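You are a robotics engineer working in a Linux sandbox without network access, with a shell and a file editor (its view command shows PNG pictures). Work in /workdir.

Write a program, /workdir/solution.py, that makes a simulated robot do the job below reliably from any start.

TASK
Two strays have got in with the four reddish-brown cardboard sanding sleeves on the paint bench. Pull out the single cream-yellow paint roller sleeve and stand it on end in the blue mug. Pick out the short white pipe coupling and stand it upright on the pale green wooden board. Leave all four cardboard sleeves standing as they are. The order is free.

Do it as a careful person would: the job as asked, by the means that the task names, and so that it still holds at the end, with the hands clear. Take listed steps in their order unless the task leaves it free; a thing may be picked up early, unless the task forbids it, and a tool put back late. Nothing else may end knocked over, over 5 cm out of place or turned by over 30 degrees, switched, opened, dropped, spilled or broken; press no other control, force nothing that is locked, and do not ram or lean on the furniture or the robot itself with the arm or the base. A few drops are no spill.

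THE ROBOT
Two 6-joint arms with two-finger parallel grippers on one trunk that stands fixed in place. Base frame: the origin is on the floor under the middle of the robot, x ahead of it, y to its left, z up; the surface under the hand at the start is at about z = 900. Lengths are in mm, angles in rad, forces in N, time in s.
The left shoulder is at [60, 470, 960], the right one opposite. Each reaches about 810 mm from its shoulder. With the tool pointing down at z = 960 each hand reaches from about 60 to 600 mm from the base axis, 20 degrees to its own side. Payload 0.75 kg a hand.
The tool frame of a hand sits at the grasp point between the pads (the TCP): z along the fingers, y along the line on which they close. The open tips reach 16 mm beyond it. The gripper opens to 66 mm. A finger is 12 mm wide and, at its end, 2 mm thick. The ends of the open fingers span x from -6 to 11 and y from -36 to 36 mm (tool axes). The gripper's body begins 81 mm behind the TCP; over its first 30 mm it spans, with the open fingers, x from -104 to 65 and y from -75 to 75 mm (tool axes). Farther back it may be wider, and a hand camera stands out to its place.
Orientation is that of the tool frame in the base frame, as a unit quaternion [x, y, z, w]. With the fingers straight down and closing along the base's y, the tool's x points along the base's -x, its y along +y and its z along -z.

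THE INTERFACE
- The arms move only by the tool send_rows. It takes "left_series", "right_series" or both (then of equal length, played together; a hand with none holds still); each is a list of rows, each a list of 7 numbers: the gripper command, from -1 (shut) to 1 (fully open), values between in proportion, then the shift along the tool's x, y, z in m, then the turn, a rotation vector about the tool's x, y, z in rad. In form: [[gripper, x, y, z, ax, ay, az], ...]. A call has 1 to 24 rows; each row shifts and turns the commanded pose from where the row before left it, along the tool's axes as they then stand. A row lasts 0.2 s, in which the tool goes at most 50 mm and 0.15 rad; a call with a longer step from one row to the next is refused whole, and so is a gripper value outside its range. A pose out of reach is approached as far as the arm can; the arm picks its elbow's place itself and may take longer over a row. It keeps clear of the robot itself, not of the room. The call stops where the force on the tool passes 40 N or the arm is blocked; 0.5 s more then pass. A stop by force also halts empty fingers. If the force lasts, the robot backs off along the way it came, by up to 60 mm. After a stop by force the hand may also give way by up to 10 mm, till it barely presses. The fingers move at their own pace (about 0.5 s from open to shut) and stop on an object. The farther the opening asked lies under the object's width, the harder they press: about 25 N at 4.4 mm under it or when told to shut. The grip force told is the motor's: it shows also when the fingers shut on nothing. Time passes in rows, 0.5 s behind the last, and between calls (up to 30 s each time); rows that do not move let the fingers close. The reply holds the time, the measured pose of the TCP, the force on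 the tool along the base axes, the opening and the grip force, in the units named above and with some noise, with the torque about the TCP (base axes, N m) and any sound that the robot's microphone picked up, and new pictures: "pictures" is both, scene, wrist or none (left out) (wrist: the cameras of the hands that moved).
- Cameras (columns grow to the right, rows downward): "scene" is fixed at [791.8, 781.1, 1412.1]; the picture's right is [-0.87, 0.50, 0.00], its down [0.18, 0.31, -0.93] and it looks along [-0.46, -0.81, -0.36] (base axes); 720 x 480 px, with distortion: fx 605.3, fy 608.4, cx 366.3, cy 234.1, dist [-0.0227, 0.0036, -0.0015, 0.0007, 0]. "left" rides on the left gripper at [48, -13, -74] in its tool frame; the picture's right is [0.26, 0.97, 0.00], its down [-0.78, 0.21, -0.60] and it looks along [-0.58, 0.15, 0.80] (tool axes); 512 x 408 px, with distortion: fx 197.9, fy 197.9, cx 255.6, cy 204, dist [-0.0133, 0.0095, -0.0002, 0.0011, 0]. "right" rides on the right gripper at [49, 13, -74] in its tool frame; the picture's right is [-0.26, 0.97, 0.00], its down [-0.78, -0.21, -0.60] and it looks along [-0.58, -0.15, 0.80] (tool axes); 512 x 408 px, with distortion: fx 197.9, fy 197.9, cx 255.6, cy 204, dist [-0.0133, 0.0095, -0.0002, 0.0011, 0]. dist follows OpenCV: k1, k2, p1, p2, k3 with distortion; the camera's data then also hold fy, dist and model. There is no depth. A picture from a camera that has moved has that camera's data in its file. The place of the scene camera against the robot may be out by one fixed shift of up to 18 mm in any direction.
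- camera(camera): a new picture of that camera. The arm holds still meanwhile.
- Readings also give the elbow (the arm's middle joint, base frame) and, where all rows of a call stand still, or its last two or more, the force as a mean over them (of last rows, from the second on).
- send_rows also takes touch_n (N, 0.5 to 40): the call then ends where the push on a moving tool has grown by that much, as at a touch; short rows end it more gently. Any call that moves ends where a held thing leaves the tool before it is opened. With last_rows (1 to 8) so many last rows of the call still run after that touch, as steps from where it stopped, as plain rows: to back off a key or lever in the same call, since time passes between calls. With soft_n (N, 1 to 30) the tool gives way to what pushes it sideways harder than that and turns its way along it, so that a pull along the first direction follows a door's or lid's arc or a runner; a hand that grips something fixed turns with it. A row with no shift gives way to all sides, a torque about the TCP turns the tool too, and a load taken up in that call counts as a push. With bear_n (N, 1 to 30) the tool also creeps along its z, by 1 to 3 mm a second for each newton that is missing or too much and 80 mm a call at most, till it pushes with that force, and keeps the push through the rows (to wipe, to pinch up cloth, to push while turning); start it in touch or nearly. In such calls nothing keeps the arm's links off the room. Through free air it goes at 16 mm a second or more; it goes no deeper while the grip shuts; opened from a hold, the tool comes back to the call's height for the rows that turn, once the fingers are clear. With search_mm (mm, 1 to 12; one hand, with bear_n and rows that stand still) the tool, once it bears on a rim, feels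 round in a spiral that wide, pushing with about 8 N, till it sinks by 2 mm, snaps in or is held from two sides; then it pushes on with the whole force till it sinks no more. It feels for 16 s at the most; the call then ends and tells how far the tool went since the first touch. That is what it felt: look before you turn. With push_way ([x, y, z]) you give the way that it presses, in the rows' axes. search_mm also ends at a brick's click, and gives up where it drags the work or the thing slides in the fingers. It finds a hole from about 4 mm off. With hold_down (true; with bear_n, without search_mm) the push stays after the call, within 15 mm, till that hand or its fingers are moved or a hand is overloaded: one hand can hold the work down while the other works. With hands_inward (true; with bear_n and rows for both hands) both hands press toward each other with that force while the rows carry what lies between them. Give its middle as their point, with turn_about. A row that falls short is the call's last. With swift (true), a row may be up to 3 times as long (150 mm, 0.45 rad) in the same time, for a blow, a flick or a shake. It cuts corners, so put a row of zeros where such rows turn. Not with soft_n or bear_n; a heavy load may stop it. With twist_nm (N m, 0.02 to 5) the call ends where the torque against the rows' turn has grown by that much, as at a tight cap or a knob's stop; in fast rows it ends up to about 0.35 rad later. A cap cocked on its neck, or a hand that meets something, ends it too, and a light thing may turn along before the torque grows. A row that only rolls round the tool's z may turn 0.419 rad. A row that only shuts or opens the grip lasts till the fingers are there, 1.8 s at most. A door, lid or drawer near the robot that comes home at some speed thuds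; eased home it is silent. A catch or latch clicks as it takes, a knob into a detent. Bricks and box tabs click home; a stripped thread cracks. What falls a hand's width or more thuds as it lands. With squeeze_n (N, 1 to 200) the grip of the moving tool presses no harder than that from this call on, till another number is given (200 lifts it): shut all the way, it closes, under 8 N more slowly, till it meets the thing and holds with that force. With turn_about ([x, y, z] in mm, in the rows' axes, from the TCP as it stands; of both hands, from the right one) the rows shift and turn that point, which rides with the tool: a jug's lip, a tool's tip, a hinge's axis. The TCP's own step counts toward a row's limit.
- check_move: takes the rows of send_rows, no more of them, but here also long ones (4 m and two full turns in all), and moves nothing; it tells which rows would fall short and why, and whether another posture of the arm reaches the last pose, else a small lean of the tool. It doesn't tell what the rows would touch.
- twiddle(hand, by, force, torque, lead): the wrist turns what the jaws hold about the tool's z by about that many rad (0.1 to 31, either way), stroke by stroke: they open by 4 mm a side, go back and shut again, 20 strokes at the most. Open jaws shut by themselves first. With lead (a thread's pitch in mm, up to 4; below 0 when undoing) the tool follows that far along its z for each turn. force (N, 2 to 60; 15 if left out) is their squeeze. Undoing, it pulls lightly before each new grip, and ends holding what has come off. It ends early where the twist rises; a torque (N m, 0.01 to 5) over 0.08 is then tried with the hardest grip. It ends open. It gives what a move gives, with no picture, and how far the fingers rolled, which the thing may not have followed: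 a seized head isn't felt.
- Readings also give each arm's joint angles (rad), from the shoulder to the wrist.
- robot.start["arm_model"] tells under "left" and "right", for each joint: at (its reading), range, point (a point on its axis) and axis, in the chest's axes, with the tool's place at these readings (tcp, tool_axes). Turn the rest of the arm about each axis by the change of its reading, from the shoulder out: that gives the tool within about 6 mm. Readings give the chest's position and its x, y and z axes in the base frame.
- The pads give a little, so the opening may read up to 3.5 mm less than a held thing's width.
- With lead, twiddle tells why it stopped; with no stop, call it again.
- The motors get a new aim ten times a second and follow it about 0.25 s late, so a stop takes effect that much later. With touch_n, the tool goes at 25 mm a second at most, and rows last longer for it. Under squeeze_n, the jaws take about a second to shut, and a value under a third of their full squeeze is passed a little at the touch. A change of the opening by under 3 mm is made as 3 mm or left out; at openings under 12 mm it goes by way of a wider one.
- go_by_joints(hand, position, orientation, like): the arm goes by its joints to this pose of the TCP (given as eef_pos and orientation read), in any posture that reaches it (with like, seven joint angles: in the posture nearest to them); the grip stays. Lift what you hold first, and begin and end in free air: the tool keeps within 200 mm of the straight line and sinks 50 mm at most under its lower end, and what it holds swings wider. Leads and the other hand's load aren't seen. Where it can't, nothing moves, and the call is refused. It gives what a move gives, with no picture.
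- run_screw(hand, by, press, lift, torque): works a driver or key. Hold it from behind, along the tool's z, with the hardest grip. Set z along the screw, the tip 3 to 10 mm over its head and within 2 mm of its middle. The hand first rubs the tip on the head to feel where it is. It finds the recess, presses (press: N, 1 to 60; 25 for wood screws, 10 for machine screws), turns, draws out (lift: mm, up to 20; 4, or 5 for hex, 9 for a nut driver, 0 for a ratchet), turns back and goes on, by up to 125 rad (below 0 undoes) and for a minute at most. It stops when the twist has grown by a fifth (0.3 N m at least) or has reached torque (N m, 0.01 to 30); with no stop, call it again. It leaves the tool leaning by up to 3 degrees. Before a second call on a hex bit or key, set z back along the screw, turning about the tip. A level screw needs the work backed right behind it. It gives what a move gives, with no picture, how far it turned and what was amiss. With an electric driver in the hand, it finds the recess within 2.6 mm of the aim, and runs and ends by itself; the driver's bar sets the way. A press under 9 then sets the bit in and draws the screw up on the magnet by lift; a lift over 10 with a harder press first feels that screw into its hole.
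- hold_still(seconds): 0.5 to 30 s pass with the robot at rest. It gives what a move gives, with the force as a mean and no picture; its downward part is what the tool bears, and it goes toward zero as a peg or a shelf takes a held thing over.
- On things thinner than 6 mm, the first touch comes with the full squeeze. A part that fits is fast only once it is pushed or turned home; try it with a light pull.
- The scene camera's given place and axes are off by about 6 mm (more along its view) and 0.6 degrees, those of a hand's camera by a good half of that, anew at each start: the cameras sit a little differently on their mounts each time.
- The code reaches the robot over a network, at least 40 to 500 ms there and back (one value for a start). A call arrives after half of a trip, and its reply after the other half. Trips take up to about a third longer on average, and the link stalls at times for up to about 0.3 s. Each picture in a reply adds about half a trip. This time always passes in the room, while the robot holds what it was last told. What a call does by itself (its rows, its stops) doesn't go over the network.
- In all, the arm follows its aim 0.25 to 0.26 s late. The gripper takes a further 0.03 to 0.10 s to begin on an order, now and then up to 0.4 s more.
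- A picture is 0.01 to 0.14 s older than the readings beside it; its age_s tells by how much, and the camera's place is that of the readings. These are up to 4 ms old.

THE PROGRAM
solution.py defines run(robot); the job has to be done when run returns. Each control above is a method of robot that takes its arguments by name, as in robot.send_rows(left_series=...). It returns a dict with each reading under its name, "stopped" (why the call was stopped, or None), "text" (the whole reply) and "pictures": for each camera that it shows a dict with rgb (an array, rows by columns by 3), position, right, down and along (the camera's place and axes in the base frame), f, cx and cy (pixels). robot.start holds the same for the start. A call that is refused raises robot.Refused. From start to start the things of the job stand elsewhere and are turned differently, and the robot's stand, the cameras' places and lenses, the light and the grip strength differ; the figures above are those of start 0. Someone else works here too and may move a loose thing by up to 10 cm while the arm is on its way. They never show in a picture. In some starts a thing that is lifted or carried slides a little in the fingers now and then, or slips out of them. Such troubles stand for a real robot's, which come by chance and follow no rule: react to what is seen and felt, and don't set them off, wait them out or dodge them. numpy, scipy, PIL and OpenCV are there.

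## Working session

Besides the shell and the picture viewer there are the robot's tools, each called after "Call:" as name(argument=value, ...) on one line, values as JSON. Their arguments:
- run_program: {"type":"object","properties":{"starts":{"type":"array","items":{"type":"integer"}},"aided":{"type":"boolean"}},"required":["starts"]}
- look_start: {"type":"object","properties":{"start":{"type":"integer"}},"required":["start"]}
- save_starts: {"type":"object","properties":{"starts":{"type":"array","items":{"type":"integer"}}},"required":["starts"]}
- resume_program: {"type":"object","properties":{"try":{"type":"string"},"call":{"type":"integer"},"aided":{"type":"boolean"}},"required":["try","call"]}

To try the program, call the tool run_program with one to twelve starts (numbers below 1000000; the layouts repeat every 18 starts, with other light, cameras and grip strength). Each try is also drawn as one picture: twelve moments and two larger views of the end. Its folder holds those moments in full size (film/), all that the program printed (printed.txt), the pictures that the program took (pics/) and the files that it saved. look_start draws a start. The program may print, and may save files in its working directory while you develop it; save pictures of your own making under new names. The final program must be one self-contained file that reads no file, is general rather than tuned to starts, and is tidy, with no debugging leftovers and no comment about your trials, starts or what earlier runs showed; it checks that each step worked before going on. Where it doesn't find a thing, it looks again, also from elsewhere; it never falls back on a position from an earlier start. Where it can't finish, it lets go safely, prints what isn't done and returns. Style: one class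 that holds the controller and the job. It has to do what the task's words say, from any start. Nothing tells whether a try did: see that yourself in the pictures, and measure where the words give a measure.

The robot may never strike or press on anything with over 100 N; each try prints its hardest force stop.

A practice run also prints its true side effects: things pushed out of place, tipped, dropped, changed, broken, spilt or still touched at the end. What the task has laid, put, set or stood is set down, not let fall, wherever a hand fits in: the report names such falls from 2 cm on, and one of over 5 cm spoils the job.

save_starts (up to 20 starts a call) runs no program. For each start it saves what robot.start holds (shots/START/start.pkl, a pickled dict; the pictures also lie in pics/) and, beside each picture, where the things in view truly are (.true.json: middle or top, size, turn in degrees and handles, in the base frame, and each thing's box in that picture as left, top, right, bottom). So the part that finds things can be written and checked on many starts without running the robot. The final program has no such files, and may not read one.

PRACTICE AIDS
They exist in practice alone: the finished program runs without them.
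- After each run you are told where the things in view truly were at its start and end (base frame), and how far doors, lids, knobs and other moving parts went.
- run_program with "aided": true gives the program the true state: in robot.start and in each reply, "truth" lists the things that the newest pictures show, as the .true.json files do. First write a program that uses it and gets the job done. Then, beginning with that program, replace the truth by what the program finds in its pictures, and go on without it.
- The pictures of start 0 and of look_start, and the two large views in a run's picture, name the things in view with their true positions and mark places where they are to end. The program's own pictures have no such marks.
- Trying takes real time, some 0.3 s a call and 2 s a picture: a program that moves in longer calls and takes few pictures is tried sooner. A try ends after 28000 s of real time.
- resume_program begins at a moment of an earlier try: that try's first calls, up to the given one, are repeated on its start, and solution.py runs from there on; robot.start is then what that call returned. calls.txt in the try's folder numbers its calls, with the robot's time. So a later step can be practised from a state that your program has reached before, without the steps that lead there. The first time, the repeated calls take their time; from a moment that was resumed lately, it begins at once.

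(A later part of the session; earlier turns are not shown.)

View /workdir/runs/024_start2002/film.png

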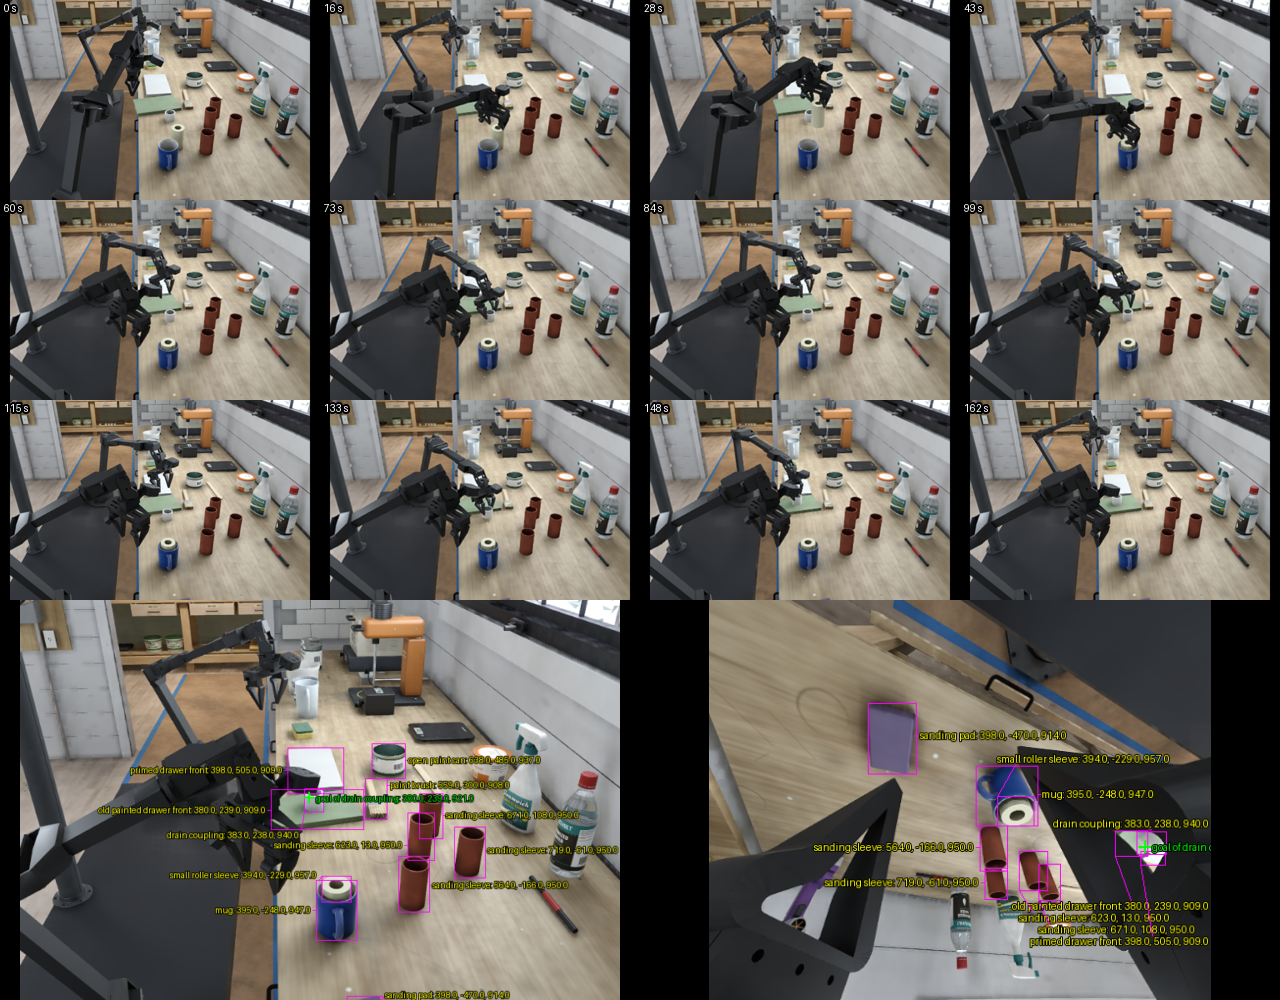

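View /workdir/runs/024_start2005/film.png

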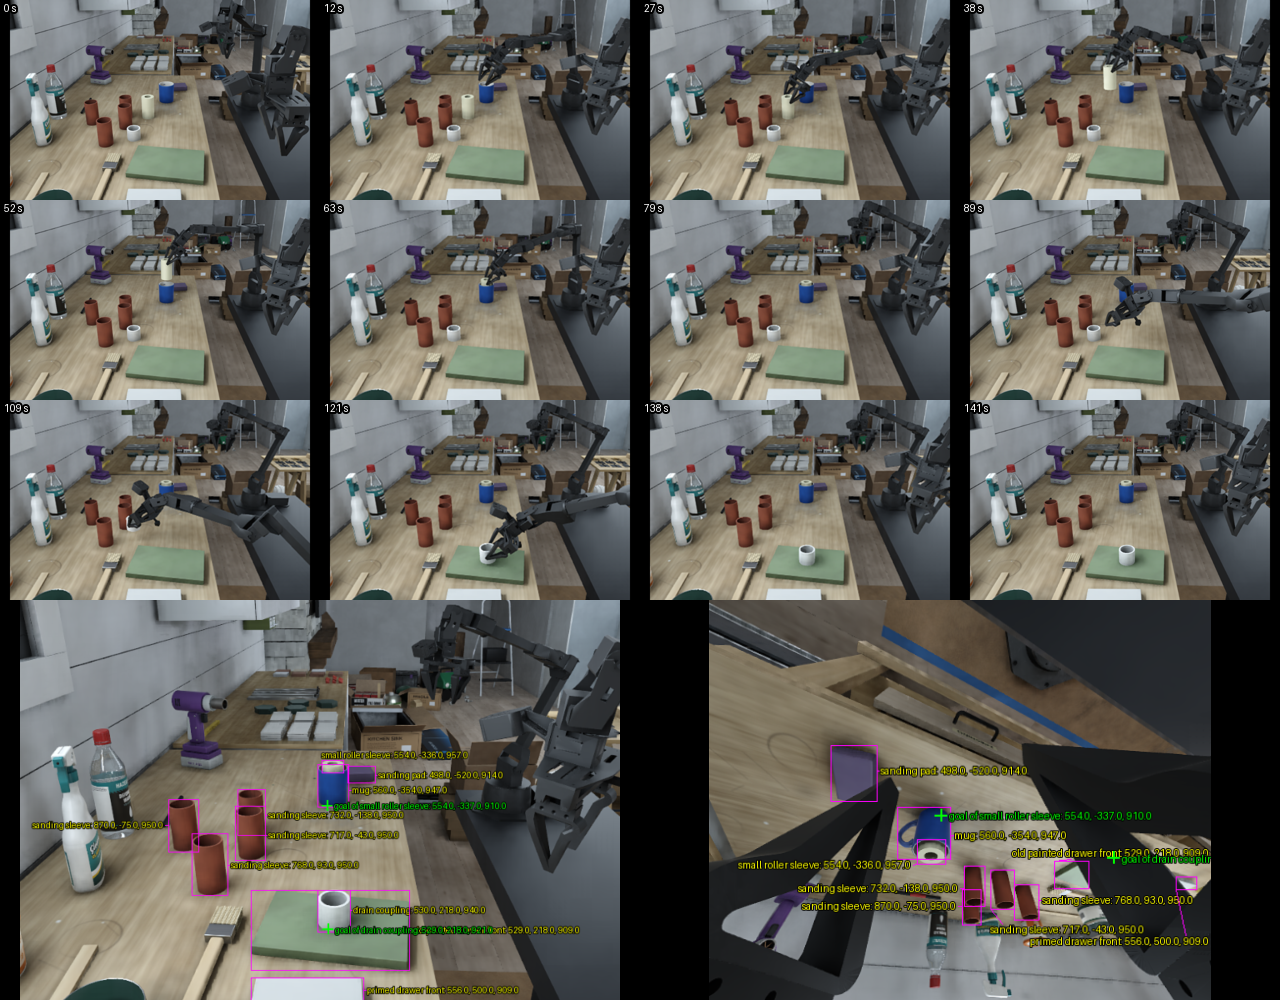

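View /workdir/runs/024_start2008/film.png

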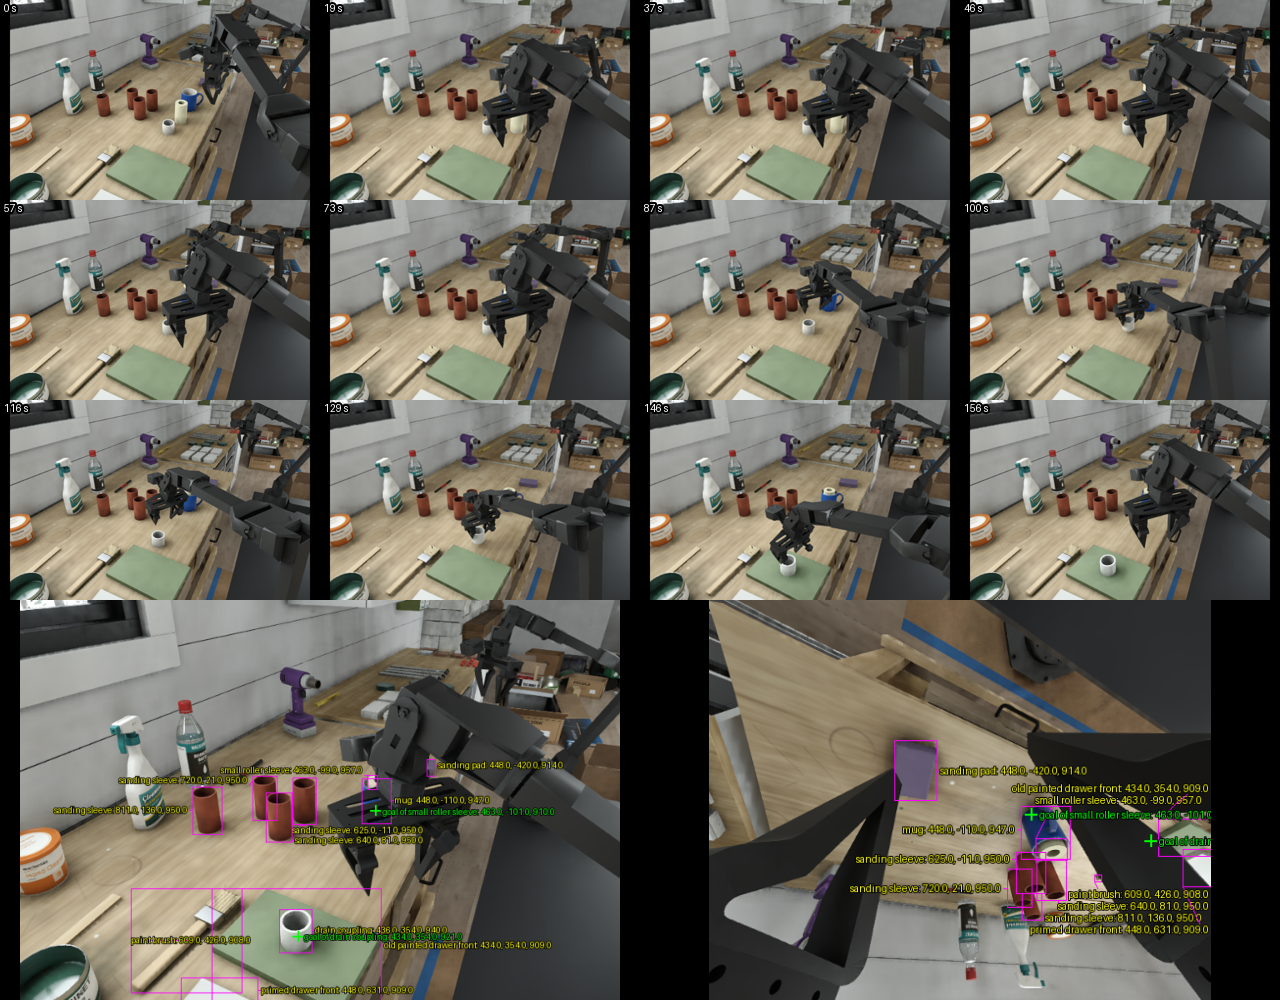

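```bash
cd /workdir && python3 - <<'E'
from PIL import Image, ImageDraw
import glob
S=[2000,2001,2003,2004,2006,2007,2009,2002]
M=Image.new('RGB',(4*480,2*320))
for i,s in enumerate(S):
    f=sorted(glob.glob(f'runs/024_start{s}/film/*.png'))[-1]
    im=Image.open(f).convert('RGB').resize((480,320)); ImageDraw.Draw(im).text((5,5),str(s),fill='yellow')
    M.paste(im,(480*(i%4),320*(i//4)))
M.save('pics/ends024.png')
E
cut -c1-150 runs/024_start2005/calls.txt | sed -n 1,80p; cmp main_final020.py solution.py && echo same
```

```text
1 2.4 s send_rows
2 5.1 s send_rows
3 6.3 s send_rows
4 9.4 s send_rows
5 12.5 s send_rows
6 13.7 s send_rows
7 14.8 s send_rows
8 17.6 s send_rows
9 18.9 s send_rows
10 19.9 s send_rows
11 22.4 s send_rows
12 23.7 s send_rows
13 24.8 s send_rows
14 27.1 s send_rows
15 28.1 s send_rows
16 29.9 s send_rows
17 31.4 s send_rows
18 32.5 s send_rows
19 35.9 s send_rows
20 37.2 s send_rows
21 38.4 s send_rows
22 43.9 s send_rows
23 45.4 s send_rows
24 46.5 s send_rows
25 48.5 s send_rows
26 49.8 s send_rows
27 50.9 s send_rows
28 51.8 s camera
29 54.1 s send_rows
30 55.3 s send_rows
31 56.6 s send_rows
32 57.9 s send_rows
33 58.9 s send_rows
34 61.6 s send_rows
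35 63.0 s send_rows
36 64.2 s send_rows
37 65.5 s send_rows
38 66.9 s send_rows
39 68.8 s send_rows
40 71.4 s send_rows
41 72.5 s send_rows
42 76.0 s send_rows
43 78.9 s send_rows
44 80.2 s send_rows
45 84.5 s send_rows
46 88.3 s send_rows
47 89.5 s send_rows
48 92.7 s send_rows
49 93.7 s send_rows
50 96.0 s send_rows
51 97.1 s send_rows
52 99.4 s send_rows
53 100.5 s send_rows
54 102.9 s send_rows
55 104.3 s send_rows
56 105.8 s send_rows
57 106.8 s send_rows
58 108.7 s send_rows
59 112.4 s send_rows
60 113.6 s send_rows
61 114.7 s send_rows
62 116.9 s send_rows
63 118.1 s send_rows
64 119.2 s send_rows
65 121.0 s send_rows
66 122.1 s send_rows
67 123.7 s send_rows
68 125.1 s send_rows
69 127.0 s send_rows
70 129.7 s send_rows
71 130.8 s send_rows
72 134.8 s send_rows
73 138.2 s send_rows
74 139.4 s send_rows
75 140.5 s send_rows
same
```

View /workdir/pics/ends024.png

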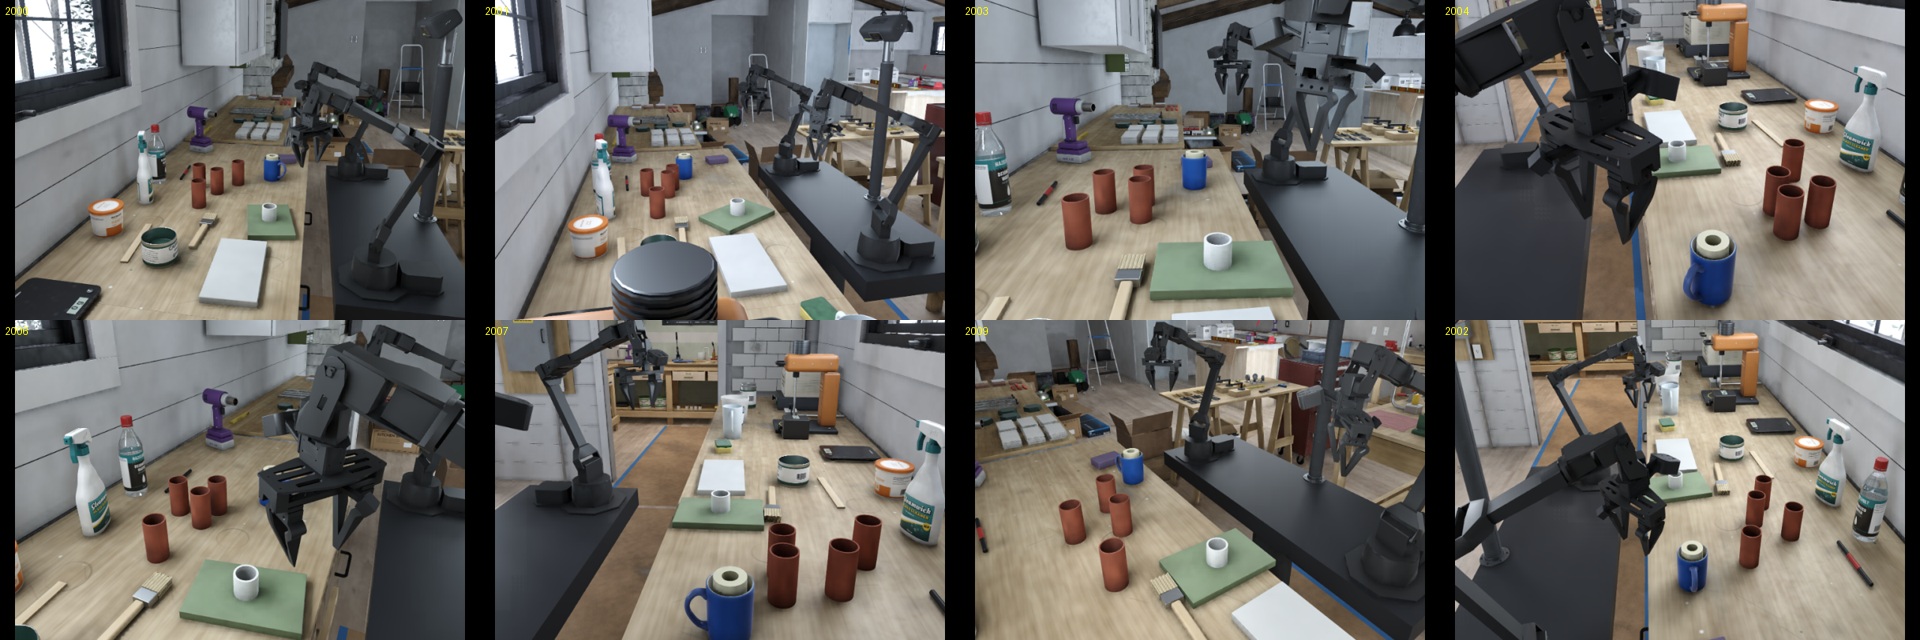

